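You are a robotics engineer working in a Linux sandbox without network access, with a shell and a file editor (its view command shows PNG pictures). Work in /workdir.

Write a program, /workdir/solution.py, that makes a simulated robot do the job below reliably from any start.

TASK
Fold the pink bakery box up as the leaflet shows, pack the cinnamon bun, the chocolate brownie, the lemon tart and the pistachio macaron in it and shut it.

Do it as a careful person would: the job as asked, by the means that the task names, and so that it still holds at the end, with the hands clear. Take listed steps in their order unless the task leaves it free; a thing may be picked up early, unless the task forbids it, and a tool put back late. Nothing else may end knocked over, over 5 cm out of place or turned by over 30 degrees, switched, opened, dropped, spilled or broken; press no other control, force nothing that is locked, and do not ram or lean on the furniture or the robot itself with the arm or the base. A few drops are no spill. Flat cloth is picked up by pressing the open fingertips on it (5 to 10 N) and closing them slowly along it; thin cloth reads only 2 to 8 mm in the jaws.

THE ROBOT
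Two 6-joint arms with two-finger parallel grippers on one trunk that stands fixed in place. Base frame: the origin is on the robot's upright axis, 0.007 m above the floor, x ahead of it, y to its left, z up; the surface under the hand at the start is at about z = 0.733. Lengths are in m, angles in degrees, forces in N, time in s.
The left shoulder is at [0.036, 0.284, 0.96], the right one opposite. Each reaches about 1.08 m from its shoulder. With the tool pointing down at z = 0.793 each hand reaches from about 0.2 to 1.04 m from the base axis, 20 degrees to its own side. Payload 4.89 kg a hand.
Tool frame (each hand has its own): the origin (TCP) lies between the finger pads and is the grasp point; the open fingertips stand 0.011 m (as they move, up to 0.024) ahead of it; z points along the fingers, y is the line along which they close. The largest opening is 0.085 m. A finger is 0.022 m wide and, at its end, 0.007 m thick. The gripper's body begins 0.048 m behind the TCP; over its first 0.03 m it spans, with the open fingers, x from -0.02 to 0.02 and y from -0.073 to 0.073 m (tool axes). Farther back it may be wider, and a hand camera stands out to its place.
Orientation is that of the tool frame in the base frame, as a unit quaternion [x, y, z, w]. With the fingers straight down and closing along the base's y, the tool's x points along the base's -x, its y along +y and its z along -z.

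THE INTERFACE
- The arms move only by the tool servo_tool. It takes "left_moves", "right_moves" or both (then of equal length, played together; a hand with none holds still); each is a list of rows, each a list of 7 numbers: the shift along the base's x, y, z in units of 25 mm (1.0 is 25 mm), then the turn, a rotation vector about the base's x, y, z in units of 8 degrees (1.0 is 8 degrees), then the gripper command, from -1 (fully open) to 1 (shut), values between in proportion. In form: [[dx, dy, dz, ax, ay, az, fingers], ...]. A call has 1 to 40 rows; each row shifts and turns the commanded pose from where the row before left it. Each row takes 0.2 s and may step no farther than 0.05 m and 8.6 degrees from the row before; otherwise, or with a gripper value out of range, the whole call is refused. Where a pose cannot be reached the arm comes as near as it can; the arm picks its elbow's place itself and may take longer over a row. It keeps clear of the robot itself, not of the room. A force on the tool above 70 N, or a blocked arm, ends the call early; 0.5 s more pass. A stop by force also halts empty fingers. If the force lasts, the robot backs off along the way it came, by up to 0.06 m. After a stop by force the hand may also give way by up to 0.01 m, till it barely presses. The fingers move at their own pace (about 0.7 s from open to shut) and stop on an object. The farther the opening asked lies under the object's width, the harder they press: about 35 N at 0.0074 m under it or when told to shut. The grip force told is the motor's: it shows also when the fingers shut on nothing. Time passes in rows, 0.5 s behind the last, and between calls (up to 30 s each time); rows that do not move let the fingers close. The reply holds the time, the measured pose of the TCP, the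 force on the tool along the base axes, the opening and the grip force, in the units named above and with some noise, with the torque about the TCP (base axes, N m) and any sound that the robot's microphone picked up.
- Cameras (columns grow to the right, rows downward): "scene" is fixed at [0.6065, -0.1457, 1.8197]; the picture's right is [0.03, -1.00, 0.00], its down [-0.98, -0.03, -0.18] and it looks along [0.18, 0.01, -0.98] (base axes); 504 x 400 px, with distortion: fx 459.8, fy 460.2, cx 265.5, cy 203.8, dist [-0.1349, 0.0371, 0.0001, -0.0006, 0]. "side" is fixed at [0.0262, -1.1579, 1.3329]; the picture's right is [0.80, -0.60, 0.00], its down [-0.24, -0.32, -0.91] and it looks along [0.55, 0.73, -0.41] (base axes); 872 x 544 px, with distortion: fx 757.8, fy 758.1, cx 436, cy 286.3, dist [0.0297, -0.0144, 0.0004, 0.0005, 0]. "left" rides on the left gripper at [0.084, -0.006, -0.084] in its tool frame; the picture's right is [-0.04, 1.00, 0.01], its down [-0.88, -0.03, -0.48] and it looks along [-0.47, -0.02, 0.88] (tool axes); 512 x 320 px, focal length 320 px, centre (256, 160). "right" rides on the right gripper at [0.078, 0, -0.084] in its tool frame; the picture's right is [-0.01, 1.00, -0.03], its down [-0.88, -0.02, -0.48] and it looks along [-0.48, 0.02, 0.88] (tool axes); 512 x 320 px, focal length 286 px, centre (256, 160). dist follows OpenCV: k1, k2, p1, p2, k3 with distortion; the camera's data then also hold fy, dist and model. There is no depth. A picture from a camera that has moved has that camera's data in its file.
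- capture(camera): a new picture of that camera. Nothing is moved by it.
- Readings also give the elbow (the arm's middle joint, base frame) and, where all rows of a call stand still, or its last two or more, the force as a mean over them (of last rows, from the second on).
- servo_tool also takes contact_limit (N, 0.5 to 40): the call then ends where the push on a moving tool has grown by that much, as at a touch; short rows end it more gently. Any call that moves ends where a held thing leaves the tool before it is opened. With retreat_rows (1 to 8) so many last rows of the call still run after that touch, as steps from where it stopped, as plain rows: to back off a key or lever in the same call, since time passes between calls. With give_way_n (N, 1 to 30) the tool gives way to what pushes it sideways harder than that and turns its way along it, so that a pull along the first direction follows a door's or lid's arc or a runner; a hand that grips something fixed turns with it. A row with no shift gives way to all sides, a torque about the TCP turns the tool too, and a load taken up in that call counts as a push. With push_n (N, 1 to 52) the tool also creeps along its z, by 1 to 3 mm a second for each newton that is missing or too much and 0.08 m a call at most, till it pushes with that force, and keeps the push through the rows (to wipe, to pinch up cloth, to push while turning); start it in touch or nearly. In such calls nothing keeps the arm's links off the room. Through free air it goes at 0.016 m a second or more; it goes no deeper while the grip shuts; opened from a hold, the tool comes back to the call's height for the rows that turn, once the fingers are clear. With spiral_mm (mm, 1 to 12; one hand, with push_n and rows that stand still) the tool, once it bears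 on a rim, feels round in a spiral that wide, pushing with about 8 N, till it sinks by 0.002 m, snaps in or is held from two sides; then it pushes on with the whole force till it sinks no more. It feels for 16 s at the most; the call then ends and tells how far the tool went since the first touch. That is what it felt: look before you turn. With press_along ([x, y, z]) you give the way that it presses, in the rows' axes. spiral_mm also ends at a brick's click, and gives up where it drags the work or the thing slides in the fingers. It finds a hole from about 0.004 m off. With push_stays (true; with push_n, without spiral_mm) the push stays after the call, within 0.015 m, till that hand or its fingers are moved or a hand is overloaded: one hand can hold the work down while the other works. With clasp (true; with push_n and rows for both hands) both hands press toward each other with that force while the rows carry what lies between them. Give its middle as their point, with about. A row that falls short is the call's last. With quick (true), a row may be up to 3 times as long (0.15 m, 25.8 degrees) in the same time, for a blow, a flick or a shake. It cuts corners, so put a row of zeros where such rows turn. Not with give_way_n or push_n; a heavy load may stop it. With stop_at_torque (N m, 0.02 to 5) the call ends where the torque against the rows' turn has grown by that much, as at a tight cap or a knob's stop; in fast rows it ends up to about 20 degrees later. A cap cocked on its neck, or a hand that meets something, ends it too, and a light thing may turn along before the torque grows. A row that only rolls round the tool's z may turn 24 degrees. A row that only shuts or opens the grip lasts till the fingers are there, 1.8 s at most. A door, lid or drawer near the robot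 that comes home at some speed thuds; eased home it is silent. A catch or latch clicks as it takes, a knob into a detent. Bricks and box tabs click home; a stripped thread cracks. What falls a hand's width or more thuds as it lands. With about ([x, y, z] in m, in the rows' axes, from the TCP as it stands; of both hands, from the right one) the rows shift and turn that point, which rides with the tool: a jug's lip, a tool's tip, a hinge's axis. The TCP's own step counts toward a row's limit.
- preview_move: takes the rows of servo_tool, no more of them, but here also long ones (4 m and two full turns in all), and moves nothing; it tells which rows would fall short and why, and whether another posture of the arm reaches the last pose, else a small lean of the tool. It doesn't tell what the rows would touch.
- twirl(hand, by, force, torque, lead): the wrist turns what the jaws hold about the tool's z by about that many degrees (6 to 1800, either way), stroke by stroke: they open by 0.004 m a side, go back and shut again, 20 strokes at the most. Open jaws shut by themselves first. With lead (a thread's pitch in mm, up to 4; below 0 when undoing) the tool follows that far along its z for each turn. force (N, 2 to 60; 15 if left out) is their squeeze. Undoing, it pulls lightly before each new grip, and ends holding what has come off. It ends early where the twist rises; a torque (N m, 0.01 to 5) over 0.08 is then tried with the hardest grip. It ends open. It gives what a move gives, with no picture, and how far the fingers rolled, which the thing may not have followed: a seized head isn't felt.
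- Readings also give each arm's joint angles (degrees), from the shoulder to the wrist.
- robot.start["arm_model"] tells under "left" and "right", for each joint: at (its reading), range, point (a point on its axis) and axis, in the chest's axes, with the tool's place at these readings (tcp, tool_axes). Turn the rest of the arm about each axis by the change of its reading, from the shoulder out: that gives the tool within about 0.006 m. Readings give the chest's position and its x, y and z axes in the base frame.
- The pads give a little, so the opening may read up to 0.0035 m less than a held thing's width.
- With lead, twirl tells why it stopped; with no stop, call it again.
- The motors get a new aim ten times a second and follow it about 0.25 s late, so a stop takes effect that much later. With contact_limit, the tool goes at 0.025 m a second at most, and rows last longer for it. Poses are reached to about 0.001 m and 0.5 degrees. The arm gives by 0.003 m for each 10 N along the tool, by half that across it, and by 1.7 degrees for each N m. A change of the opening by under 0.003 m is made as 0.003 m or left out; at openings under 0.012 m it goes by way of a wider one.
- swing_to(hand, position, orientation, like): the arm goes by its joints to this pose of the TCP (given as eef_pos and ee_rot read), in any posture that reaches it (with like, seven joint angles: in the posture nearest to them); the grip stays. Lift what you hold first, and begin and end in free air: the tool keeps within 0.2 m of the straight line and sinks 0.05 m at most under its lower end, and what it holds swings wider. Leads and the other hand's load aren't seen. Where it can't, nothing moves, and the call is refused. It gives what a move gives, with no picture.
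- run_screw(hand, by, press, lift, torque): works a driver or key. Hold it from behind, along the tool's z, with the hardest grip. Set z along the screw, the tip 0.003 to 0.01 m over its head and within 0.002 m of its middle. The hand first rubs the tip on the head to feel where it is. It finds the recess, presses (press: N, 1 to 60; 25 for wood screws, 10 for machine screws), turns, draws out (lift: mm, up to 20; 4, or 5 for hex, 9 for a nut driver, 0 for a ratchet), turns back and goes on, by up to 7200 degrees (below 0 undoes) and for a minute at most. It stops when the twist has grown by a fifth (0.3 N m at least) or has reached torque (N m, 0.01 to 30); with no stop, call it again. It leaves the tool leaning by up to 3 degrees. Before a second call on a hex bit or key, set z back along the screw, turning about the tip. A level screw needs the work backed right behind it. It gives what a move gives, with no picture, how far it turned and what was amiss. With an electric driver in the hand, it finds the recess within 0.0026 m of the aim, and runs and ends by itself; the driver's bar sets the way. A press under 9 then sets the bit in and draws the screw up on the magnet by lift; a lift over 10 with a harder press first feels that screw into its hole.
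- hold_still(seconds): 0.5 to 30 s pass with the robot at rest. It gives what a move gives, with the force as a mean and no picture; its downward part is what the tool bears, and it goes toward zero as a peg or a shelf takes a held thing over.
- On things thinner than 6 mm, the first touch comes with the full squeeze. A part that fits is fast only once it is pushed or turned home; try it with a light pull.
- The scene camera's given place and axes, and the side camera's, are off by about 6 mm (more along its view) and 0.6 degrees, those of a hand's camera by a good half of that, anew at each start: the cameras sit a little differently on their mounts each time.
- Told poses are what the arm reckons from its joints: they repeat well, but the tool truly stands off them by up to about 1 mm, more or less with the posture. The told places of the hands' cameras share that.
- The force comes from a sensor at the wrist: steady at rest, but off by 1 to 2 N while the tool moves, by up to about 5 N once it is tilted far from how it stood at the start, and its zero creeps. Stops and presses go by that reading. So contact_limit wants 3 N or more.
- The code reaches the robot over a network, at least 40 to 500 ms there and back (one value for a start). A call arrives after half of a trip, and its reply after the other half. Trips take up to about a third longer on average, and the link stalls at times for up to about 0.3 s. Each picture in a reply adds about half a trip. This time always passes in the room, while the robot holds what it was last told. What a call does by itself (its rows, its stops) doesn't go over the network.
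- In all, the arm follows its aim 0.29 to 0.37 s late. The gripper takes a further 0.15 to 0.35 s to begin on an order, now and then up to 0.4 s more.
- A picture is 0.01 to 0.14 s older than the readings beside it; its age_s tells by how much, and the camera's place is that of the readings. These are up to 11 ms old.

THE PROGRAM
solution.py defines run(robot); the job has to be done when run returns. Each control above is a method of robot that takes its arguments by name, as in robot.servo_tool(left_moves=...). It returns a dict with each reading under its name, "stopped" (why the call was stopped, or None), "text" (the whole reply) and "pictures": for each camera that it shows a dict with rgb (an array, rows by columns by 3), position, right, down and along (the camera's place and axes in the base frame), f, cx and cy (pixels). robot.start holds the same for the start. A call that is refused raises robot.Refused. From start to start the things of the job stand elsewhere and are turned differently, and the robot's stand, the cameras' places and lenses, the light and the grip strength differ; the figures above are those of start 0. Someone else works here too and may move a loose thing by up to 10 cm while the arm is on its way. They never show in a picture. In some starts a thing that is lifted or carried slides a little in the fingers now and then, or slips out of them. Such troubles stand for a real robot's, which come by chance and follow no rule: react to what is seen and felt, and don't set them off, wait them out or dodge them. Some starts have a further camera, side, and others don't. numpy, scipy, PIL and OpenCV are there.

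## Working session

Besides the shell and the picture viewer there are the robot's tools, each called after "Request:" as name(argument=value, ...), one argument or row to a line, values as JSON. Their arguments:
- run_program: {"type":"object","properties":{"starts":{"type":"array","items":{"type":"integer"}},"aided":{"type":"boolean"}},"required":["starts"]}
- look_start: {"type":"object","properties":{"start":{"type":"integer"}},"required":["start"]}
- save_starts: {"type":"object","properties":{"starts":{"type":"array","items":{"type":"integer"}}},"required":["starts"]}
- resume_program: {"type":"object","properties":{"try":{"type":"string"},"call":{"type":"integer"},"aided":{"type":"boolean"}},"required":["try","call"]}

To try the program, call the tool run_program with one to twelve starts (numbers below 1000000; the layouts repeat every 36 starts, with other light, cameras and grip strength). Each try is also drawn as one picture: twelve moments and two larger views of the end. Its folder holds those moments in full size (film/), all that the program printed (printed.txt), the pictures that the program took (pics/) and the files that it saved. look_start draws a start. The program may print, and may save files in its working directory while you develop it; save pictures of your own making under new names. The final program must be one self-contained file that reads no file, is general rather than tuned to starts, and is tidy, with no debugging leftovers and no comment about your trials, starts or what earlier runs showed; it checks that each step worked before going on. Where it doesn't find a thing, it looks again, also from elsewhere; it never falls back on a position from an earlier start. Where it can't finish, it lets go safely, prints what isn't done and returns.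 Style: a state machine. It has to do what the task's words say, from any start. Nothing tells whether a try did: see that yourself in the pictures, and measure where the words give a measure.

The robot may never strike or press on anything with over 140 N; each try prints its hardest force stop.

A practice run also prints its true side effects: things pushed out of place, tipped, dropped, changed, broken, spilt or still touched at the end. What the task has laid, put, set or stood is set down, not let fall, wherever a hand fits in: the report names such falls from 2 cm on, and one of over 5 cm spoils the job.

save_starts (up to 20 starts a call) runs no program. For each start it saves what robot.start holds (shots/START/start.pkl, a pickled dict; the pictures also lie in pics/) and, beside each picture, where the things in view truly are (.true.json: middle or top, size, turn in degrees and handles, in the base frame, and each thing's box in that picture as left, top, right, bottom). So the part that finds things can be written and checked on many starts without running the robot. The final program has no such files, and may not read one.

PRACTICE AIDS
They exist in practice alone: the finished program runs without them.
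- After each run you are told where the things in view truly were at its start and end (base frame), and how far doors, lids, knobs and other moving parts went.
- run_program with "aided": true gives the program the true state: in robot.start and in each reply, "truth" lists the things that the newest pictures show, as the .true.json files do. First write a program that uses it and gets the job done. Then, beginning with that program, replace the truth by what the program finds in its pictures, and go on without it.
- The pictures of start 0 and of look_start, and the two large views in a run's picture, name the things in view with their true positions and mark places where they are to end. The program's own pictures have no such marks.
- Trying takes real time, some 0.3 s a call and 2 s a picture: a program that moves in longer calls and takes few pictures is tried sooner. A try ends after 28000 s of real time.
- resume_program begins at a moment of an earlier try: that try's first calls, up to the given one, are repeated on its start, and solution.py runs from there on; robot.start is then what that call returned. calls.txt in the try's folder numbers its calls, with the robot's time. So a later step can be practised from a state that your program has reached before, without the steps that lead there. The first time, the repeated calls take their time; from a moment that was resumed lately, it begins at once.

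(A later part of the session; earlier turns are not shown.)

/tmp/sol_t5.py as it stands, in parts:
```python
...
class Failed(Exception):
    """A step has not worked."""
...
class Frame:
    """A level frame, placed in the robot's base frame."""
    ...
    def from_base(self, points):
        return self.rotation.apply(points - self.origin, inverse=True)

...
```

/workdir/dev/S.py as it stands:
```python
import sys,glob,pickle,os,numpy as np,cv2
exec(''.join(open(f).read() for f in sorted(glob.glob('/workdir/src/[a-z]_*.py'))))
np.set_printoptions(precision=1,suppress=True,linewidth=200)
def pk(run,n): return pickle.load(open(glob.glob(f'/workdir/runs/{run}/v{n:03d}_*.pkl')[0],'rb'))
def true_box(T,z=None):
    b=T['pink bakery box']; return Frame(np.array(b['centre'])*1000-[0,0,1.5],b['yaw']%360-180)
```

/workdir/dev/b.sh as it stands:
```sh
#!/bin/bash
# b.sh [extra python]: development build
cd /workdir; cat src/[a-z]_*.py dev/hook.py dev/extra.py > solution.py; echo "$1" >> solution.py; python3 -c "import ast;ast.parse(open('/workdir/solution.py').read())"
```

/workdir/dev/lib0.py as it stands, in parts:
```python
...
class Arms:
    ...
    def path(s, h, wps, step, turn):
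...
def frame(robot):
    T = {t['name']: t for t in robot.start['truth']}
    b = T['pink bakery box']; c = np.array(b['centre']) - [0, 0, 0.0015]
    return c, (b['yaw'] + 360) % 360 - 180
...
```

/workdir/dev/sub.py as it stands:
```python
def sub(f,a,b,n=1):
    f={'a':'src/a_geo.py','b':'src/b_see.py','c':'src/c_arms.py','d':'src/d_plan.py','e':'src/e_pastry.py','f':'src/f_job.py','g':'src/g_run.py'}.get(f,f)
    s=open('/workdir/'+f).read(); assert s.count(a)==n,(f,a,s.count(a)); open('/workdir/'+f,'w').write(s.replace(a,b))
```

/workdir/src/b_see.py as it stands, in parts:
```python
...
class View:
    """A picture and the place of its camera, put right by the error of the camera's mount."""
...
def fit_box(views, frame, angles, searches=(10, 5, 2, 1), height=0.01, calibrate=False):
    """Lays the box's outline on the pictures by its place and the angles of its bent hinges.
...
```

Request:
run_program(
  starts=[108,109,110,111,112,114,115,116,119,120],
)

```text
start 108: the program ran to its end; ended at 1340 s after 517 calls; force stops 0; side effects: none; picture: runs/062_start108/film.png
truly, at the start (base frame, m): pink bakery box middle [0.749, -0.244, 0.734], turned 167.0 degrees; cinnamon bun middle [0.841, 0.051, 0.758], turned -176.0 degrees; pink bakery box inside top [0.748, -0.246, 0.736], turned 167.0 degrees; chocolate brownie middle [0.775, 0.102, 0.756], turned -14.0 degrees; lemon tart middle [0.697, 0.066, 0.755], turned -113.0 degrees; pistachio macaron middle [0.918, 0.107, 0.757], turned 52.0 degrees; pink bakery box right side middle [0.638, -0.219, 0.734], turned to 0.0 degrees (shut 90.0, open 0.0); pink bakery box right back ear middle [0.613, -0.334, 0.734], turned to 0.0 degrees (shut 90.0, open 0.0); dish cloth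 middle [0.85, 0.523, 0.894], its own corners [[0.777, 0.597, 0.894], [0.778, 0.593, 0.895], [0.929, 0.585, 0.895], [0.928, 0.586, 0.894]], 52% lying open; pink bakery box right front ear middle [0.664, -0.105, 0.734], turned to -0.0 degrees (shut 90.0, open 0.0); pink bakery box back wall middle [0.723, -0.359, 0.734], turned to -0.0 degrees (shut 90.0, open 0.0); pink bakery box right lid wing middle [0.597, -0.451, 0.734], turned to 0.0 degrees (shut 90.0, open 0.0); pink bakery box front wall middle [0.775, -0.129, 0.734], turned to -0.0 degrees (shut 90.0, open 0.0); pink bakery box wall top middle [0.781, -0.1, 0.734], turned to -0.0 degrees (shut 90.0, open 0.0); pink bakery box lid middle [0.698, -0.47, 0.734], turned to 0.0 degrees (shut 90.0, open 0.0); pink bakery box inner wall middle [0.788, -0.071, 0.734], turned to -0.0 degrees (shut 90.0, open 0.0)
truly, at the end (base frame, m): pink bakery box middle [0.763, -0.17, 0.734], turned 178.0 degrees; cinnamon bun middle [0.732, -0.134, 0.75], turned -147.0 degrees; pink bakery box inside top [0.763, -0.172, 0.736], turned 178.0 degrees; chocolate brownie middle [0.727, -0.204, 0.748], turned 28.0 degrees; lemon tart middle [0.795, -0.138, 0.747], turned -112.0 degrees; pistachio macaron middle [0.797, -0.207, 0.749], turned 23.0 degrees
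truly, parts that move: pink bakery box right side turns from 90 (shut) to 0 (open) degrees: 0 at the start, 0 to 133.7 on the way, 89.3 at the end; pink bakery box right back ear turns from 90 (shut) to 0 (open) degrees: 0 at the start, 0 to 164.6 on the way, 89.8 at the end; pink bakery box right front ear turns from 90 (shut) to 0 (open) degrees: -0 at the start, -0 to 156.8 on the way, 89.6 at the end; pink bakery box back wall turns from 90 (shut) to 0 (open) degrees: -0 at the start, -1.6 to 89.1 on the way, 87.7 at the end; pink bakery box right lid wing turns from 90 (shut) to 0 (open) degrees: 0 at the start, 0 to 169.4 on the way, 100.8 at the end; pink bakery box front wall turns from 90 (shut) to 0 (open) degrees: -0 at the start, -0 to 90.5 on the way, 89.6 at the end; pink bakery box wall top turns from 90 (shut) to 0 (open) degrees: -0 at the start, -0.1 to 80.8 on the way, 78.6 at the end; pink bakery box lid turns from 90 (shut) to 0 (open) degrees: 0 at the start, -1.5 to 92.5 on the way, 92.5 at the end
The box is folded, packed and shut.

start 109: the program ran to its end; ended at 1200 s after 521 calls; force stops 0; side effects: none; picture: runs/062_start109/film.png
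truly, at the start (base frame, m): pink bakery box middle [0.771, -0.294, 0.74], turned 178.0 degrees; cinnamon bun middle [0.685, 0.028, 0.764], turned 115.0 degrees; pink bakery box inside top [0.771, -0.296, 0.741], turned 178.0 degrees; chocolate brownie middle [0.764, 0.05, 0.762], turned 86.0 degrees; lemon tart middle [0.859, 0.024, 0.761], turned 21.0 degrees; pistachio macaron middle [0.929, 0.051, 0.763], turned -146.0 degrees; pink bakery box right back ear middle [0.655, -0.408, 0.74], turned to 0.0 degrees (shut 90.0, open 0.0); pink bakery box right side middle [0.658, -0.291, 0.74], turned to 0.0 degrees (shut 90.0, open 0.0); pink bakery box right lid wing middle [0.662, -0.526, 0.74], turned to 0.0 degrees (shut 90.0, open 0.0); pink bakery box right front ear middle [0.662, -0.173, 0.74], turned to -0.0 degrees (shut 90.0, open 0.0); walnut serving board middle [0.81, 0.03, 0.744], turned -96.0 degrees; pink bakery box back wall middle [0.768, -0.413, 0.74], turned to -0.0 degrees (shut 90.0, open 0.0); dish cloth middle [0.838, 0.466, 0.9], its own corners [[0.764, 0.539, 0.899], [0.765, 0.535, 0.901], [0.916, 0.529, 0.9], [0.915, 0.53, 0.899]], 52% lying open; pink bakery box lid middle [0.764, -0.525, 0.74], turned to 0.0 degrees (shut 90.0, open 0.0); pink bakery box front wall middle [0.775, -0.176, 0.74], turned to -0.0 degrees (shut 90.0, open 0.0); pink bakery box wall top middle [0.776, -0.146, 0.74], turned to -0.0 degrees (shut 90.0, open 0.0)
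truly, at the end (base frame, m): pink bakery box middle [0.718, -0.219, 0.74], turned 178.0 degrees; cinnamon bun middle [0.753, -0.182, 0.756], turned 99.0 degrees; pink bakery box inside top [0.718, -0.221, 0.741], turned 178.0 degrees; chocolate brownie middle [0.682, -0.254, 0.754], turned 118.0 degrees; lemon tart middle [0.686, -0.18, 0.752], turned 52.0 degrees; pistachio macaron middle [0.75, -0.255, 0.754], turned -161.0 degrees; pink bakery box right back ear middle [0.657, -0.305, 0.766], turned to 89.6 degrees (shut 90.0, open 0.0)
truly, parts that move: pink bakery box right back ear turns from 90 (shut) to 0 (open) degrees: 0 at the start, -0.2 to 164.1 on the way, 89.6 at the end; pink bakery box right side turns from 90 (shut) to 0 (open) degrees: 0 at the start, 0 to 134.3 on the way, 89.3 at the end; pink bakery box right lid wing turns from 90 (shut) to 0 (open) degrees: 0 at the start, 0 to 170.3 on the way, 101.2 at the end; pink bakery box right front ear turns from 90 (shut) to 0 (open) degrees: -0 at the start, -0.2 to 157.9 on the way, 89.6 at the end; pink bakery box back wall turns from 90 (shut) to 0 (open) degrees: -0 at the start, -1.2 to 88.6 on the way, 87.7 at the end; pink bakery box lid turns from 90 (shut) to 0 (open) degrees: 0 at the start, -1.5 to 92.7 on the way, 92.7 at the end; pink bakery box front wall turns from 90 (shut) to 0 (open) degrees: -0 at the start, -0 to 90.3 on the way, 89.5 at the end; pink bakery box wall top turns from 90 (shut) to 0 (open) degrees: -0 at the start, -0.2 to 84 on the way, 81.8 at the end
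The box is folded, packed and shut.

start 110: the program ran to its end; ended at 1277 s after 520 calls; force stops 0; side effects: none; picture: runs/062_start110/film.png
truly, at the start (base frame, m): pink bakery box middle [0.803, -0.132, 0.732], turned -157.0 degrees; cinnamon bun middle [0.731, 0.122, 0.755], turned 11.0 degrees; pink bakery box inside top [0.804, -0.133, 0.733], turned -157.0 degrees; chocolate brownie middle [0.799, 0.188, 0.754], turned 69.0 degrees; lemon tart middle [0.864, 0.175, 0.753], turned -107.0 degrees; pistachio macaron middle [0.938, 0.202, 0.754], turned -80.0 degrees; pink bakery box right side middle [0.699, -0.176, 0.732], turned to 0.0 degrees (shut 90.0, open 0.0); pink bakery box right back ear middle [0.745, -0.284, 0.732], turned to 0.0 degrees (shut 90.0, open 0.0); pink bakery box right front ear middle [0.653, -0.068, 0.732], turned to -0.0 degrees (shut 90.0, open 0.0); walnut serving board middle [0.832, 0.181, 0.736], turned -78.0 degrees; pink bakery box right lid wing middle [0.801, -0.388, 0.732], turned to 0.0 degrees (shut 90.0, open 0.0); pink bakery box back wall middle [0.85, -0.24, 0.732], turned to -0.0 degrees (shut 90.0, open 0.0); pink bakery box inner wall middle [0.734, 0.032, 0.732], turned to -0.0 degrees (shut 90.0, open 0.0); pink bakery box front wall middle [0.757, -0.023, 0.732], turned to -0.0 degrees (shut 90.0, open 0.0); dish cloth middle [0.801, 0.657, 0.892], its own corners [[0.719, 0.72, 0.891], [0.72, 0.716, 0.893], [0.87, 0.728, 0.893], [0.869, 0.729, 0.891]], 52% lying open; pink bakery box wall top middle [0.745, 0.005, 0.732], turned to -0.0 degrees (shut 90.0, open 0.0)
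truly, at the end (base frame, m): pink bakery box middle [0.791, -0.121, 0.732], turned 169.0 degrees; cinnamon bun middle [0.766, -0.075, 0.747], turned 12.0 degrees; pink bakery box inside top [0.791, -0.123, 0.733], turned 169.0 degrees; chocolate brownie middle [0.83, -0.092, 0.746], turned 33.0 degrees; lemon tart middle [0.754, -0.148, 0.744], turned -109.0 degrees; pistachio macaron middle [0.817, -0.16, 0.746], turned -80.0 degrees
truly, parts that move: pink bakery box right side turns from 90 (shut) to 0 (open) degrees: 0 at the start, 0 to 133.4 on the way, 89.3 at the end; pink bakery box right back ear turns from 90 (shut) to 0 (open) degrees: 0 at the start, 0 to 162.4 on the way, 89.6 at the end; pink bakery box right front ear turns from 90 (shut) to 0 (open) degrees: -0 at the start, -0.1 to 155 on the way, 89.6 at the end; pink bakery box right lid wing turns from 90 (shut) to 0 (open) degrees: 0 at the start, 0 to 169.9 on the way, 101 at the end; pink bakery box back wall turns from 90 (shut) to 0 (open) degrees: -0 at the start, -1.6 to 90.5 on the way, 87.7 at the end; pink bakery box inner wall turns from 90 (shut) to 0 (open) degrees: -0 at the start, -0 to 115.5 on the way, 95.9 at the end; pink bakery box front wall turns from 90 (shut) to 0 (open) degrees: -0 at the start, -0 to 90.4 on the way, 89.5 at the end; pink bakery box wall top turns from 90 (shut) to 0 (open) degrees: -0 at the start, -0.2 to 85.4 on the way, 83.3 at the end
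The box is folded, packed and shut.

start 111: the program ran to its end; ended at 1102 s after 488 calls; force stops 0; side effects: none; picture: runs/062_start111/film.png
truly, at the start (base frame, m): pink bakery box middle [0.796, -0.278, 0.742], turned -177.0 degrees; cinnamon bun middle [0.754, -0.02, 0.767], turned 79.0 degrees; pink bakery box inside top [0.796, -0.279, 0.744], turned -177.0 degrees; chocolate brownie middle [0.804, 0.058, 0.765], turned 113.0 degrees; lemon tart middle [0.877, 0.039, 0.763], turned 6.0 degrees; pistachio macaron middle [0.926, 0.092, 0.765], turned 150.0 degrees; pink bakery box right side middle [0.683, -0.285, 0.742], turned to 0.0 degrees (shut 90.0, open 0.0); pink bakery box right back ear middle [0.69, -0.402, 0.742], turned to 0.0 degrees (shut 90.0, open 0.0); pink bakery box right front ear middle [0.676, -0.167, 0.742], turned to -0.0 degrees (shut 90.0, open 0.0); pink bakery box back wall middle [0.803, -0.396, 0.742], turned to -0.0 degrees (shut 90.0, open 0.0); pink bakery box front wall middle [0.789, -0.16, 0.742], turned to -0.0 degrees (shut 90.0, open 0.0); pink bakery box right lid wing middle [0.707, -0.518, 0.742], turned to 0.0 degrees (shut 90.0, open 0.0); pink bakery box wall top middle [0.787, -0.13, 0.742], turned to -0.0 degrees (shut 90.0, open 0.0); pink bakery box inner wall middle [0.785, -0.1, 0.742], turned to -0.0 degrees (shut 90.0, open 0.0); pink bakery box lid middle [0.81, -0.509, 0.742], turned to 0.0 degrees (shut 90.0, open 0.0); pink bakery box left side middle [0.909, -0.271, 0.742], turned to 0.0 degrees (shut 90.0, open 0.0)
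truly, at the end (base frame, m): pink bakery box middle [0.726, -0.236, 0.742], turned 176.0 degrees; cinnamon bun middle [0.763, -0.201, 0.759], turned 65.0 degrees; pink bakery box inside top [0.726, -0.238, 0.744], turned 176.0 degrees; chocolate brownie middle [0.696, -0.196, 0.756], turned 130.0 degrees; lemon tart middle [0.689, -0.267, 0.755], turned -114.0 degrees; pistachio macaron middle [0.755, -0.274, 0.756], turned 121.0 degrees; pink bakery box right back ear middle [0.662, -0.32, 0.769], turned to 89.7 degrees (shut 90.0, open 0.0); pink bakery box back wall middle [0.719, -0.328, 0.769], turned to 87.7 degrees (shut 90.0, open 0.0)
truly, parts that move: pink bakery box right side turns from 90 (shut) to 0 (open) degrees: 0 at the start, 0 to 134.5 on the way, 89.4 at the end; pink bakery box right back ear turns from 90 (shut) to 0 (open) degrees: 0 at the start, -0.6 to 163.4 on the way, 89.7 at the end; pink bakery box right front ear turns from 90 (shut) to 0 (open) degrees: -0 at the start, -0.6 to 157.6 on the way, 89.6 at the end; pink bakery box back wall turns from 90 (shut) to 0 (open) degrees: -0 at the start, -2.1 to 89.9 on the way, 87.7 at the end; pink bakery box front wall turns from 90 (shut) to 0 (open) degrees: -0 at the start, -0 to 90.5 on the way, 89.5 at the end; pink bakery box right lid wing turns from 90 (shut) to 0 (open) degrees: 0 at the start, 0 to 164.9 on the way, 97.9 at the end; pink bakery box wall top turns from 90 (shut) to 0 (open) degrees: -0 at the start, -0.1 to 83 on the way, 80.8 at the end; pink bakery box inner wall turns from 90 (shut) to 0 (open) degrees: -0 at the start, -0 to 116.4 on the way, 98.3 at the end
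The box is folded, packed and shut.

start 112: the program ran to its end; ended at 1490 s after 565 calls; force stops 0; side effects: none; picture: runs/062_start112/film.png
truly, at the start (base frame, m): pink bakery box middle [0.781, -0.158, 0.732], turned -178.0 degrees; cinnamon bun middle [0.725, 0.152, 0.756], turned -68.0 degrees; pink bakery box inside top [0.781, -0.159, 0.733], turned -178.0 degrees; chocolate brownie middle [0.81, 0.18, 0.755], turned -54.0 degrees; lemon tart middle [0.89, 0.173, 0.754], turned 79.0 degrees; pistachio macaron middle [0.963, 0.204, 0.755], turned 103.0 degrees; pink bakery box right side middle [0.668, -0.161, 0.732], turned to 0.0 degrees (shut 90.0, open 0.0); pink bakery box right back ear middle [0.672, -0.279, 0.732], turned to 0.0 degrees (shut 90.0, open 0.0); pink bakery box right front ear middle [0.665, -0.044, 0.732], turned to -0.0 degrees (shut 90.0, open 0.0); pink bakery box back wall middle [0.785, -0.276, 0.732], turned to -0.0 degrees (shut 90.0, open 0.0); pink bakery box right lid wing middle [0.686, -0.395, 0.732], turned to 0.0 degrees (shut 90.0, open 0.0); pink bakery box front wall middle [0.778, -0.039, 0.732], turned to -0.0 degrees (shut 90.0, open 0.0); pink bakery box wall top middle [0.777, -0.009, 0.732], turned to -0.0 degrees (shut 90.0, open 0.0); walnut serving board middle [0.849, 0.169, 0.736], turned -91.0 degrees; pink bakery box inner wall middle [0.776, 0.02, 0.732], turned to -0.0 degrees (shut 90.0, open 0.0); pink bakery box lid middle [0.789, -0.389, 0.732], turned to 0.0 degrees (shut 90.0, open 0.0)
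truly, at the end (base frame, m): pink bakery box middle [0.747, -0.167, 0.732], turned 178.0 degrees; cinnamon bun middle [0.714, -0.13, 0.747], turned -69.0 degrees; pink bakery box inside top [0.747, -0.169, 0.733], turned 178.0 degrees; chocolate brownie middle [0.776, -0.203, 0.746], turned -32.0 degrees; lemon tart middle [0.716, -0.201, 0.745], turned 80.0 degrees; pistachio macaron middle [0.783, -0.132, 0.746], turned 103.0 degrees
truly, parts that move: pink bakery box right side turns from 90 (shut) to 0 (open) degrees: 0 at the start, 0 to 134.6 on the way, 90.4 at the end; pink bakery box right back ear turns from 90 (shut) to 0 (open) degrees: 0 at the start, -0.7 to 164.1 on the way, 89.5 at the end; pink bakery box right front ear turns from 90 (shut) to 0 (open) degrees: -0 at the start, -0.7 to 156.5 on the way, 89.6 at the end; pink bakery box back wall turns from 90 (shut) to 0 (open) degrees: -0 at the start, -2.3 to 89.2 on the way, 87.7 at the end; pink bakery box right lid wing turns from 90 (shut) to 0 (open) degrees: 0 at the start, 0 to 169 on the way, 100.6 at the end; pink bakery box front wall turns from 90 (shut) to 0 (open) degrees: -0 at the start, -0 to 90.3 on the way, 89.5 at the end; pink bakery box wall top turns from 90 (shut) to 0 (open) degrees: -0 at the start, -0.2 to 97.3 on the way, 80.8 at the end; pink bakery box inner wall turns from 90 (shut) to 0 (open) degrees: -0 at the start, -0 to 109.4 on the way, 98.4 at the end
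Could not pack the pastry: the lemon tart has slipped out of the jaws.
The box is folded, packed and shut.

start 114: the program ran to its end; ended at 1137 s after 485 calls; force stops 0; side effects: none; picture: runs/062_start114/film.png
truly, at the start (base frame, m): pink bakery box middle [0.753, -0.085, 0.75], turned -179.0 degrees; cinnamon bun middle [0.639, 0.193, 0.775], turned 178.0 degrees; pink bakery box inside top [0.753, -0.087, 0.752], turned -179.0 degrees; chocolate brownie middle [0.874, 0.217, 0.773], turned 161.0 degrees; lemon tart middle [0.802, 0.215, 0.772], turned 42.0 degrees; pistachio macaron middle [0.743, 0.247, 0.773], turned -29.0 degrees; pink bakery box right back ear middle [0.643, -0.206, 0.75], turned to 0.0 degrees (shut 90.0, open 0.0); pink bakery box right side middle [0.64, -0.088, 0.75], turned to 0.0 degrees (shut 90.0, open 0.0); pink bakery box back wall middle [0.756, -0.204, 0.75], turned to -0.0 degrees (shut 90.0, open 0.0); pink bakery box right lid wing middle [0.656, -0.323, 0.75], turned to 0.0 degrees (shut 90.0, open 0.0); pink bakery box lid middle [0.759, -0.317, 0.75], turned to 0.0 degrees (shut 90.0, open 0.0); dish cloth middle [0.781, 0.678, 0.91], its own corners [[0.7, 0.743, 0.91], [0.701, 0.74, 0.911], [0.852, 0.747, 0.911], [0.851, 0.748, 0.91]], 52% lying open; pink bakery box right front ear middle [0.637, 0.029, 0.75], turned to -0.0 degrees (shut 90.0, open 0.0); pink bakery box left back ear middle [0.869, -0.2, 0.75], turned to 0.0 degrees (shut 90.0, open 0.0); pink bakery box front wall middle [0.75, 0.033, 0.75], turned to -0.0 degrees (shut 90.0, open 0.0); pink bakery box left side middle [0.866, -0.082, 0.75], turned to 0.0 degrees (shut 90.0, open 0.0)
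truly, at the end (base frame, m): pink bakery box middle [0.732, -0.106, 0.75], turned -177.0 degrees; cinnamon bun middle [0.697, -0.07, 0.765], turned 178.0 degrees; pink bakery box inside top [0.732, -0.108, 0.752], turned -177.0 degrees; chocolate brownie middle [0.764, -0.138, 0.764], turned 168.0 degrees; lemon tart middle [0.7, -0.143, 0.762], turned 58.0 degrees; pistachio macaron middle [0.763, -0.067, 0.764], turned -29.0 degrees
truly, parts that move: pink bakery box right back ear turns from 90 (shut) to 0 (open) degrees: 0 at the start, 0 to 164.3 on the way, 89.7 at the end; pink bakery box right side turns from 90 (shut) to 0 (open) degrees: 0 at the start, 0 to 134.1 on the way, 90.9 at the end; pink bakery box back wall turns from 90 (shut) to 0 (open) degrees: -0 at the start, -1.4 to 89.7 on the way, 87.7 at the end; pink bakery box right lid wing turns from 90 (shut) to 0 (open) degrees: 0 at the start, 0 to 167.5 on the way, 99.6 at the end; pink bakery box lid turns from 90 (shut) to 0 (open) degrees: 0 at the start, -1.6 to 92.7 on the way, 92.7 at the end; pink bakery box right front ear turns from 90 (shut) to 0 (open) degrees: -0 at the start, -0 to 158.3 on the way, 89.6 at the end; pink bakery box left back ear turns from 90 (shut) to 0 (open) degrees: 0 at the start, -1.3 to 164.8 on the way, 92.8 at the end; pink bakery box front wall turns from 90 (shut) to 0 (open) degrees: -0 at the start, -0 to 90.3 on the way, 89.5 at the end
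The box is folded, packed and shut.

start 115: the program ran to its end; ended at 1351 s after 544 calls; force stops 0; side effects: none; picture: runs/062_start115/film.png
truly, at the start (base frame, m): pink bakery box middle [0.768, -0.241, 0.739], turned 178.0 degrees; cinnamon bun middle [0.712, 0.034, 0.763], turned -24.0 degrees; pink bakery box inside top [0.768, -0.242, 0.74], turned 178.0 degrees; chocolate brownie middle [0.854, 0.089, 0.761], turned 89.0 degrees; lemon tart middle [0.918, 0.153, 0.759], turned -53.0 degrees; pistachio macaron middle [0.786, 0.133, 0.762], turned -69.0 degrees; pink bakery box right back ear middle [0.651, -0.353, 0.739], turned to 0.0 degrees (shut 90.0, open 0.0); pink bakery box right lid wing middle [0.656, -0.471, 0.739], turned to 0.0 degrees (shut 90.0, open 0.0); pink bakery box back wall middle [0.764, -0.359, 0.739], turned to -0.0 degrees (shut 90.0, open 0.0); pink bakery box lid middle [0.759, -0.472, 0.739], turned to 0.0 degrees (shut 90.0, open 0.0); pink bakery box right side middle [0.655, -0.236, 0.739], turned to 0.0 degrees (shut 90.0, open 0.0); pink bakery box left back ear middle [0.876, -0.363, 0.739], turned to 0.0 degrees (shut 90.0, open 0.0); pink bakery box left lid wing middle [0.861, -0.479, 0.739], turned to 0.0 degrees (shut 90.0, open 0.0); pink bakery box lid flap middle [0.755, -0.58, 0.739], turned to 0.0 degrees (shut 90.0, open 0.0); pink bakery box left side middle [0.881, -0.245, 0.739], turned to 0.0 degrees (shut 90.0, open 0.0); pink bakery box right front ear middle [0.66, -0.118, 0.739], turned to -0.0 degrees (shut 90.0, open 0.0)
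truly, at the end (base frame, m): pink bakery box middle [0.739, -0.197, 0.739], turned 175.0 degrees; cinnamon bun middle [0.702, -0.228, 0.754], turned -24.0 degrees; pink bakery box inside top [0.739, -0.199, 0.74], turned 175.0 degrees; chocolate brownie middle [0.769, -0.236, 0.753], turned 114.0 degrees; lemon tart middle [0.778, -0.164, 0.751], turned -53.0 degrees; pistachio macaron middle [0.71, -0.156, 0.753], turned -38.0 degrees; pink bakery box right back ear middle [0.674, -0.28, 0.766], turned to 89.6 degrees (shut 90.0, open 0.0)
truly, parts that move: pink bakery box right back ear turns from 90 (shut) to 0 (open) degrees: 0 at the start, 0 to 162.5 on the way, 89.6 at the end; pink bakery box right lid wing turns from 90 (shut) to 0 (open) degrees: 0 at the start, 0 to 166 on the way, 98.6 at the end; pink bakery box back wall turns from 90 (shut) to 0 (open) degrees: -0 at the start, -2.9 to 89.1 on the way, 87.7 at the end; pink bakery box lid turns from 90 (shut) to 0 (open) degrees: 0 at the start, -1.5 to 92.6 on the way, 92.6 at the end; pink bakery box right side turns from 90 (shut) to 0 (open) degrees: 0 at the start, 0 to 132.9 on the way, 89.3 at the end; pink bakery box left back ear turns from 90 (shut) to 0 (open) degrees: 0 at the start, -2.4 to 163.8 on the way, 92.3 at the end; pink bakery box left lid wing turns from 90 (shut) to 0 (open) degrees: 0 at the start, 0 to 162 on the way, 96.3 at the end; pink bakery box lid flap turns from 90 (shut) to 0 (open) degrees: 0 at the start, 0 to 100.5 on the way, 87.2 at the end
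Could not choose a pastry: the pistachio macaron has moved.
The box is folded, packed and shut.

start 116: the program ran to its end; ended at 1155 s after 484 calls; force stops 0; side effects: none; picture: runs/062_start116/film.png
truly, at the start (base frame, m): pink bakery box middle [0.777, -0.174, 0.748], turned 176.0 degrees; cinnamon bun middle [0.703, 0.125, 0.773], turned 132.0 degrees; pink bakery box inside top [0.777, -0.176, 0.749], turned 176.0 degrees; chocolate brownie middle [0.769, 0.133, 0.771], turned -67.0 degrees; lemon tart middle [0.864, 0.119, 0.768], turned 158.0 degrees; pistachio macaron middle [0.929, 0.175, 0.773], turned 90.0 degrees; pink bakery box right side middle [0.664, -0.165, 0.748], turned to 0.0 degrees (shut 90.0, open 0.0); pink bakery box right back ear middle [0.656, -0.283, 0.748], turned to 0.0 degrees (shut 90.0, open 0.0); pink bakery box right front ear middle [0.673, -0.048, 0.748], turned to -0.0 degrees (shut 90.0, open 0.0); walnut serving board middle [0.813, 0.134, 0.752], turned -86.0 degrees; pink bakery box inner wall middle [0.79, 0.003, 0.748], turned to -0.0 degrees (shut 90.0, open 0.0); pink bakery box right lid wing middle [0.657, -0.4, 0.748], turned to 0.0 degrees (shut 90.0, open 0.0); pink bakery box back wall middle [0.768, -0.292, 0.748], turned to -0.0 degrees (shut 90.0, open 0.0); pink bakery box wall top middle [0.788, -0.026, 0.748], turned to -0.0 degrees (shut 90.0, open 0.0); pink bakery box front wall middle [0.786, -0.056, 0.748], turned to -0.0 degrees (shut 90.0, open 0.0)
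truly, at the end (base frame, m): pink bakery box middle [0.75, -0.169, 0.748], turned 176.0 degrees; cinnamon bun middle [0.72, -0.128, 0.764], turned 133.0 degrees; pink bakery box inside top [0.75, -0.171, 0.749], turned 176.0 degrees; chocolate brownie middle [0.78, -0.204, 0.762], turned -124.0 degrees; lemon tart middle [0.718, -0.202, 0.759], turned 157.0 degrees; pistachio macaron middle [0.79, -0.134, 0.763], turned 91.0 degrees
truly, parts that move: pink bakery box right side turns from 90 (shut) to 0 (open) degrees: 0 at the start, 0 to 135.1 on the way, 89.3 at the end; pink bakery box right back ear turns from 90 (shut) to 0 (open) degrees: 0 at the start, -1.5 to 160.2 on the way, 89.6 at the end; pink bakery box right front ear turns from 90 (shut) to 0 (open) degrees: -0 at the start, -1.5 to 156.2 on the way, 89.6 at the end; pink bakery box inner wall turns from 90 (shut) to 0 (open) degrees: -0 at the start, -0 to 114.4 on the way, 96.9 at the end; pink bakery box right lid wing turns from 90 (shut) to 0 (open) degrees: 0 at the start, 0 to 171.5 on the way, 102 at the end; pink bakery box back wall turns from 90 (shut) to 0 (open) degrees: -0 at the start, -1.1 to 89.4 on the way, 87.7 at the end; pink bakery box wall top turns from 90 (shut) to 0 (open) degrees: -0 at the start, -0.1 to 84.3 on the way, 82.2 at the end; pink bakery box front wall turns from 90 (shut) to 0 (open) degrees: -0 at the start, -0 to 90.2 on the way, 89.5 at the end
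The box is folded, packed and shut.

start 119: the program ran to its end; ended at 1099 s after 485 calls; force stops 0; side effects: none; picture: runs/062_start119/film.png
truly, at the start (base frame, m): pink bakery box middle [0.793, -0.158, 0.75], turned -174.0 degrees; cinnamon bun middle [0.838, 0.108, 0.775], turned 138.0 degrees; pink bakery box inside top [0.793, -0.16, 0.752], turned -174.0 degrees; chocolate brownie middle [0.772, 0.149, 0.773], turned -129.0 degrees; lemon tart middle [0.687, 0.128, 0.772], turned -82.0 degrees; pistachio macaron middle [0.884, 0.158, 0.774], turned -123.0 degrees; pink bakery box right side middle [0.681, -0.169, 0.75], turned to 0.0 degrees (shut 90.0, open 0.0); pink bakery box right back ear middle [0.693, -0.286, 0.75], turned to 0.0 degrees (shut 90.0, open 0.0); walnut serving board middle [0.803, 0.143, 0.755], turned -97.0 degrees; pink bakery box right front ear middle [0.669, -0.052, 0.75], turned to -0.0 degrees (shut 90.0, open 0.0); dish cloth middle [0.773, 0.61, 0.91], its own corners [[0.69, 0.672, 0.91], [0.691, 0.668, 0.911], [0.841, 0.682, 0.911], [0.84, 0.684, 0.91]], 52% lying open; pink bakery box right lid wing middle [0.714, -0.402, 0.75], turned to 0.0 degrees (shut 90.0, open 0.0); pink bakery box inner wall middle [0.776, 0.019, 0.75], turned to -0.0 degrees (shut 90.0, open 0.0); pink bakery box back wall middle [0.805, -0.275, 0.75], turned to -0.0 degrees (shut 90.0, open 0.0); pink bakery box front wall middle [0.782, -0.04, 0.75], turned to -0.0 degrees (shut 90.0, open 0.0); pink bakery box wall top middle [0.779, -0.01, 0.75], turned to -0.0 degrees (shut 90.0, open 0.0)
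truly, at the end (base frame, m): pink bakery box middle [0.772, -0.139, 0.75], turned 170.0 degrees; cinnamon bun middle [0.732, -0.17, 0.765], turned 152.0 degrees; pink bakery box inside top [0.772, -0.141, 0.752], turned 170.0 degrees; chocolate brownie middle [0.812, -0.108, 0.764], turned -144.0 degrees; lemon tart middle [0.744, -0.099, 0.762], turned -81.0 degrees; pistachio macaron middle [0.801, -0.181, 0.764], turned -153.0 degrees
truly, parts that move: pink bakery box right side turns from 90 (shut) to 0 (open) degrees: 0 at the start, 0 to 133.7 on the way, 89.4 at the end; pink bakery box right back ear turns from 90 (shut) to 0 (open) degrees: 0 at the start, 0 to 162.7 on the way, 89.7 at the end; pink bakery box right front ear turns from 90 (shut) to 0 (open) degrees: -0 at the start, -0.1 to 156.7 on the way, 89.6 at the end; pink bakery box right lid wing turns from 90 (shut) to 0 (open) degrees: 0 at the start, 0 to 170 on the way, 101 at the end; pink bakery box inner wall turns from 90 (shut) to 0 (open) degrees: -0 at the start, -0 to 112.5 on the way, 97.2 at the end; pink bakery box back wall turns from 90 (shut) to 0 (open) degrees: -0 at the start, -0.4 to 89.3 on the way, 87.7 at the end; pink bakery box front wall turns from 90 (shut) to 0 (open) degrees: -0 at the start, -0.1 to 90.2 on the way, 89.5 at the end; pink bakery box wall top turns from 90 (shut) to 0 (open) degrees: -0 at the start, -0.2 to 84 on the way, 82 at the end
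The box is folded, packed and shut.

start 120: the program ran to its end; ended at 1143 s after 508 calls; force stops 0; side effects: none; picture: runs/062_start120/film.png
truly, at the start (base frame, m): pink bakery box middle [0.81, -0.258, 0.738], turned 175.0 degrees; cinnamon bun middle [0.719, 0.021, 0.763], turned 77.0 degrees; pink bakery box inside top [0.81, -0.26, 0.74], turned 175.0 degrees; chocolate brownie middle [0.765, 0.064, 0.761], turned -36.0 degrees; lemon tart middle [0.835, 0.083, 0.759], turned 119.0 degrees; pistachio macaron middle [0.891, 0.148, 0.763], turned 41.0 degrees; pink bakery box right side middle [0.698, -0.248, 0.738], turned to 0.0 degrees (shut 90.0, open 0.0); pink bakery box right back ear middle [0.687, -0.365, 0.738], turned to 0.0 degrees (shut 90.0, open 0.0); pink bakery box right front ear middle [0.709, -0.131, 0.738], turned to -0.0 degrees (shut 90.0, open 0.0); pink bakery box back wall middle [0.8, -0.376, 0.738], turned to -0.0 degrees (shut 90.0, open 0.0); pink bakery box front wall middle [0.821, -0.14, 0.738], turned to -0.0 degrees (shut 90.0, open 0.0); pink bakery box right lid wing middle [0.687, -0.482, 0.738], turned to 0.0 degrees (shut 90.0, open 0.0); pink bakery box wall top middle [0.824, -0.11, 0.738], turned to -0.0 degrees (shut 90.0, open 0.0); pink bakery box inner wall middle [0.827, -0.081, 0.738], turned to -0.0 degrees (shut 90.0, open 0.0); pink bakery box lid middle [0.79, -0.488, 0.738], turned to 0.0 degrees (shut 90.0, open 0.0); pink bakery box left side middle [0.923, -0.268, 0.738], turned to 0.0 degrees (shut 90.0, open 0.0)
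truly, at the end (base frame, m): pink bakery box middle [0.785, -0.238, 0.738], turned 169.0 degrees; cinnamon bun middle [0.823, -0.208, 0.753], turned 78.0 degrees; pink bakery box inside top [0.785, -0.24, 0.74], turned 169.0 degrees; chocolate brownie middle [0.743, -0.268, 0.751], turned -70.0 degrees; lemon tart middle [0.809, -0.278, 0.75], turned 104.0 degrees; pistachio macaron middle [0.758, -0.192, 0.753], turned 100.0 degrees
truly, parts that move: pink bakery box right side turns from 90 (shut) to 0 (open) degrees: 0 at the start, 0 to 134.5 on the way, 89.3 at the end; pink bakery box right back ear turns from 90 (shut) to 0 (open) degrees: 0 at the start, -0.6 to 163.1 on the way, 89.6 at the end; pink bakery box right front ear turns from 90 (shut) to 0 (open) degrees: -0 at the start, -0.7 to 155.3 on the way, 89.6 at the end; pink bakery box back wall turns from 90 (shut) to 0 (open) degrees: -0 at the start, -1.5 to 88.9 on the way, 87.7 at the end; pink bakery box front wall turns from 90 (shut) to 0 (open) degrees: -0 at the start, -0 to 90.5 on the way, 89.5 at the end; pink bakery box right lid wing turns from 90 (shut) to 0 (open) degrees: 0 at the start, 0 to 171.2 on the way, 101.7 at the end; pink bakery box wall top turns from 90 (shut) to 0 (open) degrees: -0 at the start, -0.2 to 83.7 on the way, 81.7 at the end; pink bakery box inner wall turns from 90 (shut) to 0 (open) degrees: -0 at the start, -0 to 115.2 on the way, 97.5 at the end
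The box is folded, packed and shut.
```

```bash
cd /workdir; cp solution.py good_062.py; ls runs/062_start108/pics | tail -6; cat > dev/end.py <<'E'
import sys,glob,cv2,numpy as np
ims=[]
for D in sorted(glob.glob(f'/workdir/runs/{sys.argv[1]}_*')):
    f=sorted(glob.glob(D+'/pics/*left.png'))[-1]; im=cv2.resize(cv2.imread(f),(384,240),interpolation=cv2.INTER_AREA); cv2.putText(im,D.split('start')[1],(3,14),0,.5,(0,255,255),1); ims.append(im)
while len(ims)%4: ims.append(ims[0]*0)
cv2.imwrite('/workdir/v/o.png',np.vstack([np.hstack(ims[i:i+4]) for i in range(0,len(ims),4)]))
E
python3 dev/end.py 062
```

```text
530_scene.json
530_scene.png
558_left.json
558_left.png
559_scene.json
559_scene.png
```

View /workdir/v/o.png

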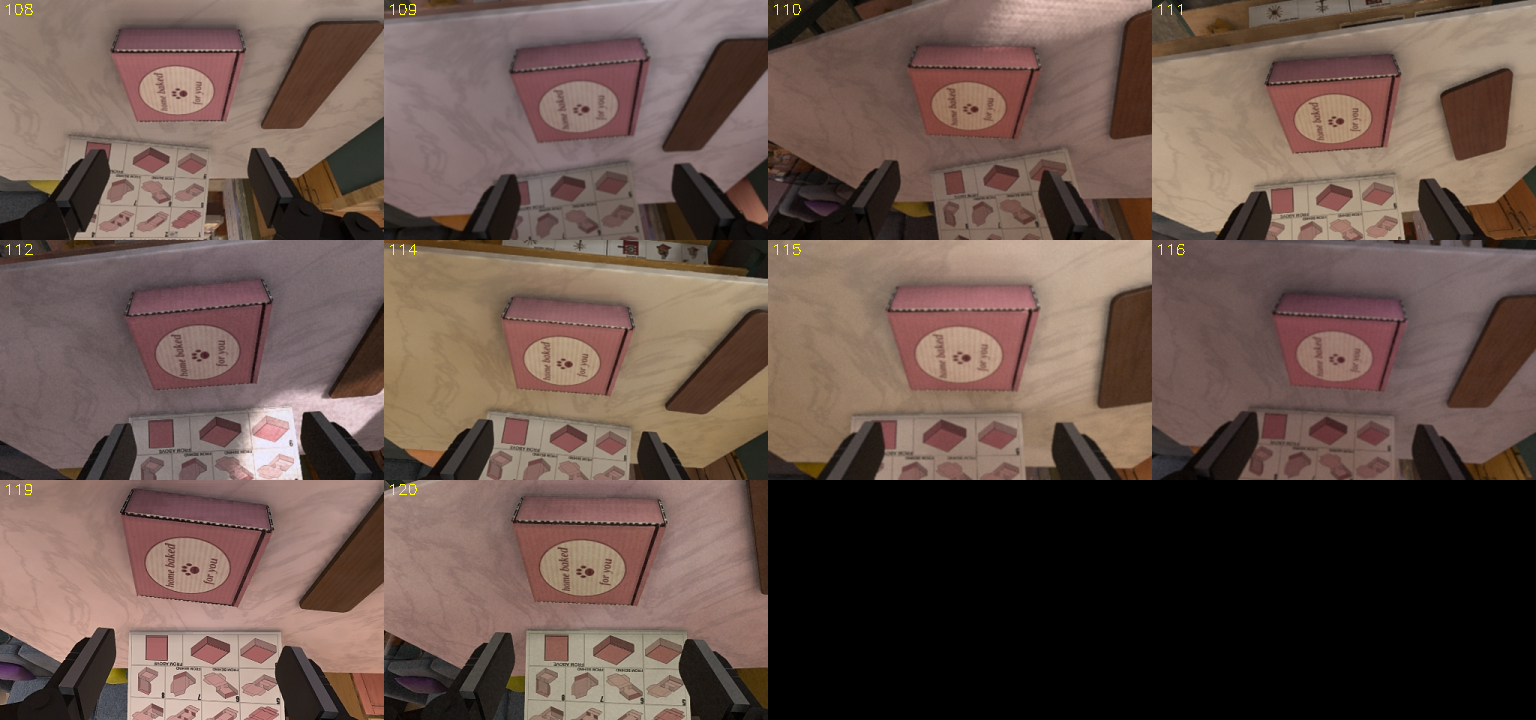

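View /workdir/runs/062_start112/film.png

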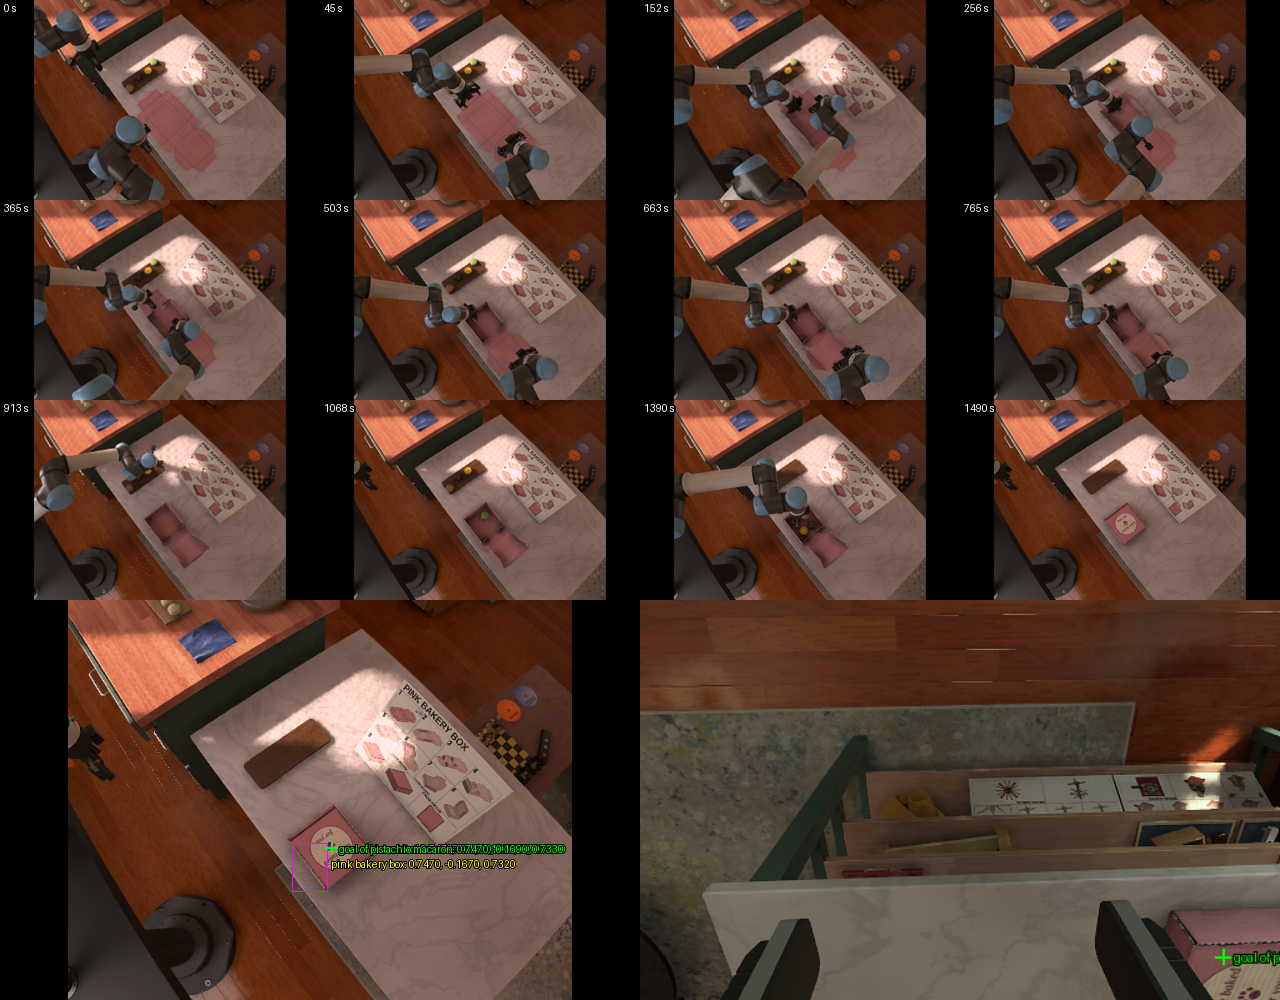

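```bash
cd /workdir/dev; cat > /tmp/p.py <<'E'
from sub import sub
sub('d', '''def place_for_blank(edge, board, box):''', '''def best_place(options):
    if not options:
        raise Failed('no free place for the box is seen')
    return max(options, key=lambda option: option[0])[1]


def place_for_blank(edge, board, box):''')
sub('d', '''                options.append((merit, place))
    return max(options, key=lambda option: option[0])[1]


def place_for_tray''', '''                options.append((merit, place))
    return best_place(options)


def place_for_tray''')
sub('d', '''                    options.append((merit, place))
    return max(options, key=lambda option: option[0])[1]
''', '''                    options.append((merit, place))
    return best_place(options)
''')
E
PYTHONPATH=. python3 /tmp/p.py; ./b.sh "MAXFAILS=5; RESUME=('057_start69',472)
N_=[0]
def sab(s):
    N_[0]+=1
    if N_[0]>1: return DevJob.__mro__[1].shut_lid(s)
    s.arms.rise('right',120); s.park('right')
    s.angles.update({'back': 90, 'lid': 55, 'flap': 87, ('wing', NEAR): 92, ('wing', FAR): 92})
    s.check(s.look_from('left', facing((0, 0, 70), PINCHING, 230)), 'lid', 95, 7)
STATES['shut the lid']=STATES['shut the lid']._replace(action=wrapped('shut the lid',sab))"
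```

```text
(no output)
```

Request:
resume_program(
  try="057_start69",
  call=472,
  aided=true,
)

```text
start 69: the program ran to its end; ended at 1037 s after 6 calls; force stops 0; side effects: none; picture: runs/063_start69/film.png
truly, at the start (base frame, m): pink bakery box middle [0.825, -0.148, 0.741], turned -172.0 degrees; cinnamon bun middle [0.67, 0.186, 0.766], turned 103.0 degrees; pink bakery box inside top [0.825, -0.149, 0.742], turned -172.0 degrees; chocolate brownie middle [0.75, 0.207, 0.763], turned -27.0 degrees; lemon tart middle [0.838, 0.159, 0.763], turned 117.0 degrees; pistachio macaron middle [0.92, 0.216, 0.764], turned 138.0 degrees; walnut serving board middle [0.796, 0.194, 0.745], turned -92.0 degrees; dish cloth middle [0.715, 0.623, 0.901], its own corners [[0.626, 0.675, 0.9], [0.627, 0.672, 0.902], [0.775, 0.702, 0.902], [0.774, 0.703, 0.9]], 52% lying open; pink bakery box right side middle [0.713, -0.164, 0.741], turned to 0.0 degrees (shut 90.0, open 0.0); pink bakery box right back ear middle [0.73, -0.28, 0.741], turned to 0.0 degrees (shut 90.0, open 0.0); pink bakery box right front ear middle [0.696, -0.047, 0.741], turned to -0.0 degrees (shut 90.0, open 0.0); pink bakery box inner wall middle [0.799, 0.028, 0.741], turned to -0.0 degrees (shut 90.0, open 0.0); pink bakery box back wall middle [0.842, -0.265, 0.741], turned to -0.0 degrees (shut 90.0, open 0.0); pink bakery box front wall middle [0.808, -0.03, 0.741], turned to -0.0 degrees (shut 90.0, open 0.0); pink bakery box wall top middle [0.803, -0.001, 0.741], turned to -0.0 degrees (shut 90.0, open 0.0); pink bakery box right lid wing middle [0.757, -0.395, 0.741], turned to 0.0 degrees (shut 90.0, open 0.0)
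truly, at the end (base frame, m): pink bakery box middle [0.802, -0.057, 0.741], turned 167.0 degrees; cinnamon bun middle [0.776, -0.015, 0.756], turned 103.0 degrees; pink bakery box inside top [0.802, -0.059, 0.742], turned 167.0 degrees; chocolate brownie middle [0.841, -0.029, 0.754], turned -58.0 degrees; lemon tart middle [0.76, -0.085, 0.753], turned 117.0 degrees; pistachio macaron middle [0.824, -0.098, 0.755], turned 137.0 degrees; pink bakery box right lid wing middle [0.694, -0.176, 0.868], turned to 100.9 degrees (shut 90.0, open 0.0); pink bakery box lid flap middle [0.762, -0.227, 0.959], turned to 48.6 degrees (shut 90.0, open 0.0); pink bakery box right side middle [0.717, -0.038, 0.767], turned to 88.9 degrees (shut 90.0, open 0.0); pink bakery box lid middle [0.766, -0.212, 0.858], turned to 29.7 degrees (shut 90.0, open 0.0); pink bakery box right back ear middle [0.726, -0.127, 0.768], turned to 96.7 degrees (shut 90.0, open 0.0); pink bakery box right front ear middle [0.766, 0.042, 0.768], turned to 89.6 degrees (shut 90.0, open 0.0); pink bakery box wall top middle [0.822, 0.029, 0.794], turned to 82.0 degrees (shut 90.0, open 0.0); pink bakery box inner wall middle [0.821, 0.025, 0.769], turned to 97.1 degrees (shut 90.0, open 0.0); pink bakery box front wall middle [0.823, 0.032, 0.767], turned to 89.5 degrees (shut 90.0, open 0.0); pink bakery box left lid wing middle [0.846, -0.212, 0.868], turned to 100.6 degrees (shut 90.0, open 0.0)
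truly, parts that move: pink bakery box right side turns from 90 (shut) to 0 (open) degrees: 0 at the start, 0 to 132.7 on the way, 88.9 at the end; pink bakery box right back ear turns from 90 (shut) to 0 (open) degrees: 0 at the start, 0 to 163.4 on the way, 96.7 at the end; pink bakery box right front ear turns from 90 (shut) to 0 (open) degrees: -0 at the start, -0 to 154.4 on the way, 89.6 at the end; pink bakery box inner wall turns from 90 (shut) to 0 (open) degrees: -0 at the start, -0 to 115.8 on the way, 97.1 at the end; pink bakery box back wall turns from 90 (shut) to 0 (open) degrees: -0 at the start, -0.8 to 37.9 on the way, 37.9 at the end; pink bakery box front wall turns from 90 (shut) to 0 (open) degrees: -0 at the start, -0 to 90.3 on the way, 89.5 at the end; pink bakery box wall top turns from 90 (shut) to 0 (open) degrees: -0 at the start, -0.2 to 83.9 on the way, 82 at the end; pink bakery box right lid wing turns from 90 (shut) to 0 (open) degrees: 0 at the start, 0 to 168.8 on the way, 100.9 at the end
The box is folded, packed and shut.
```

```bash
cd /workdir/dev; export OMP_NUM_THREADS=1; cat ../runs/063_start69/sum.txt; cat > t15.py <<'E'
from S import *
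import re
def last(r):
    ns=sorted(int(os.path.basename(f)[1:4]) for f in glob.glob(f'/workdir/runs/{r}/v*.pkl')); return pk(r,ns[-2]),pk(r,ns[-1])
if __name__=='__main__':
  for r in ['063_start69','057_start69','057_start62']:
    a,b=last(r); views=[View(d['camera'],d['picture'],a['mounts']) for d in (a,b)]; fr=Frame(*a['box']); ang=a['angles']
    print(r,a['ang']['BW'],a['ang']['LID'])
    for g in (dict(back=90,lid=95),dict(back=90,lid=55),dict(back=38,lid=30,flap=50),dict(back=50,lid=45,flap=55)):
        f=fit_box(views,fr,{**ang,**g}); print('  ',g,round(f.angles['back']),round(f.angles['lid']),round(f.share,2),round(f.support,1),fr.from_base(f.frame.origin).round(1))
E
python3 t15.py; python3 pk.py o 2 1 063_start69:shut_lid; grep -h -B1 "^shut_lid#" ../runs/05[17]*/log.txt | grep -o "share [0-9.]*" | cut -c7- | sort | tr '\n' ' '
```

```text
shut_lid#472 ~94 [3,-7,1 -1 0] LID30
063_start69 37.9 29.7
   {'back': 90, 'lid': 95} 89 90 0.83 177.4 [-2.9  6.7 -0. ]
   {'back': 90, 'lid': 55} 90 52 0.6 119.8 [-3.2  6.5 -0. ]
   {'back': 38, 'lid': 30, 'flap': 50} 41 30 0.91 289.2 [-2.4 -0.5 -0. ]
   {'back': 50, 'lid': 45, 'flap': 55} 52 44 0.62 145.7 [-3.  -0.1  0. ]
057_start69 87.7 92.3
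   {'back': 90, 'lid': 95} 87 92 0.94 222.5 [-2.9 -8.8  0. ]
   {'back': 90, 'lid': 55} 88 57 0.69 155.4 [-3.2 -9.2  0. ]
   {'back': 38, 'lid': 30, 'flap': 50} 39 31 0.54 114.1 [-3.2 -8.  -0. ]
   {'back': 50, 'lid': 45, 'flap': 55} 51 46 0.54 113.6 [-3.1 -7.7 -0. ]
057_start62 87.7 92.6
   {'back': 90, 'lid': 95} 83 96 0.93 196.4 [-1.2 -5.1  0. ]
   {'back': 90, 'lid': 55} 84 55 0.64 124.2 [-1.2 -5.2  0. ]
   {'back': 38, 'lid': 30, 'flap': 50} 38 30 0.5 98.2 [-1.4 -1.7  0. ]
   {'back': 50, 'lid': 45, 'flap': 55} 50 45 0.54 105.3 [-1.4 -1.8  0. ]
```

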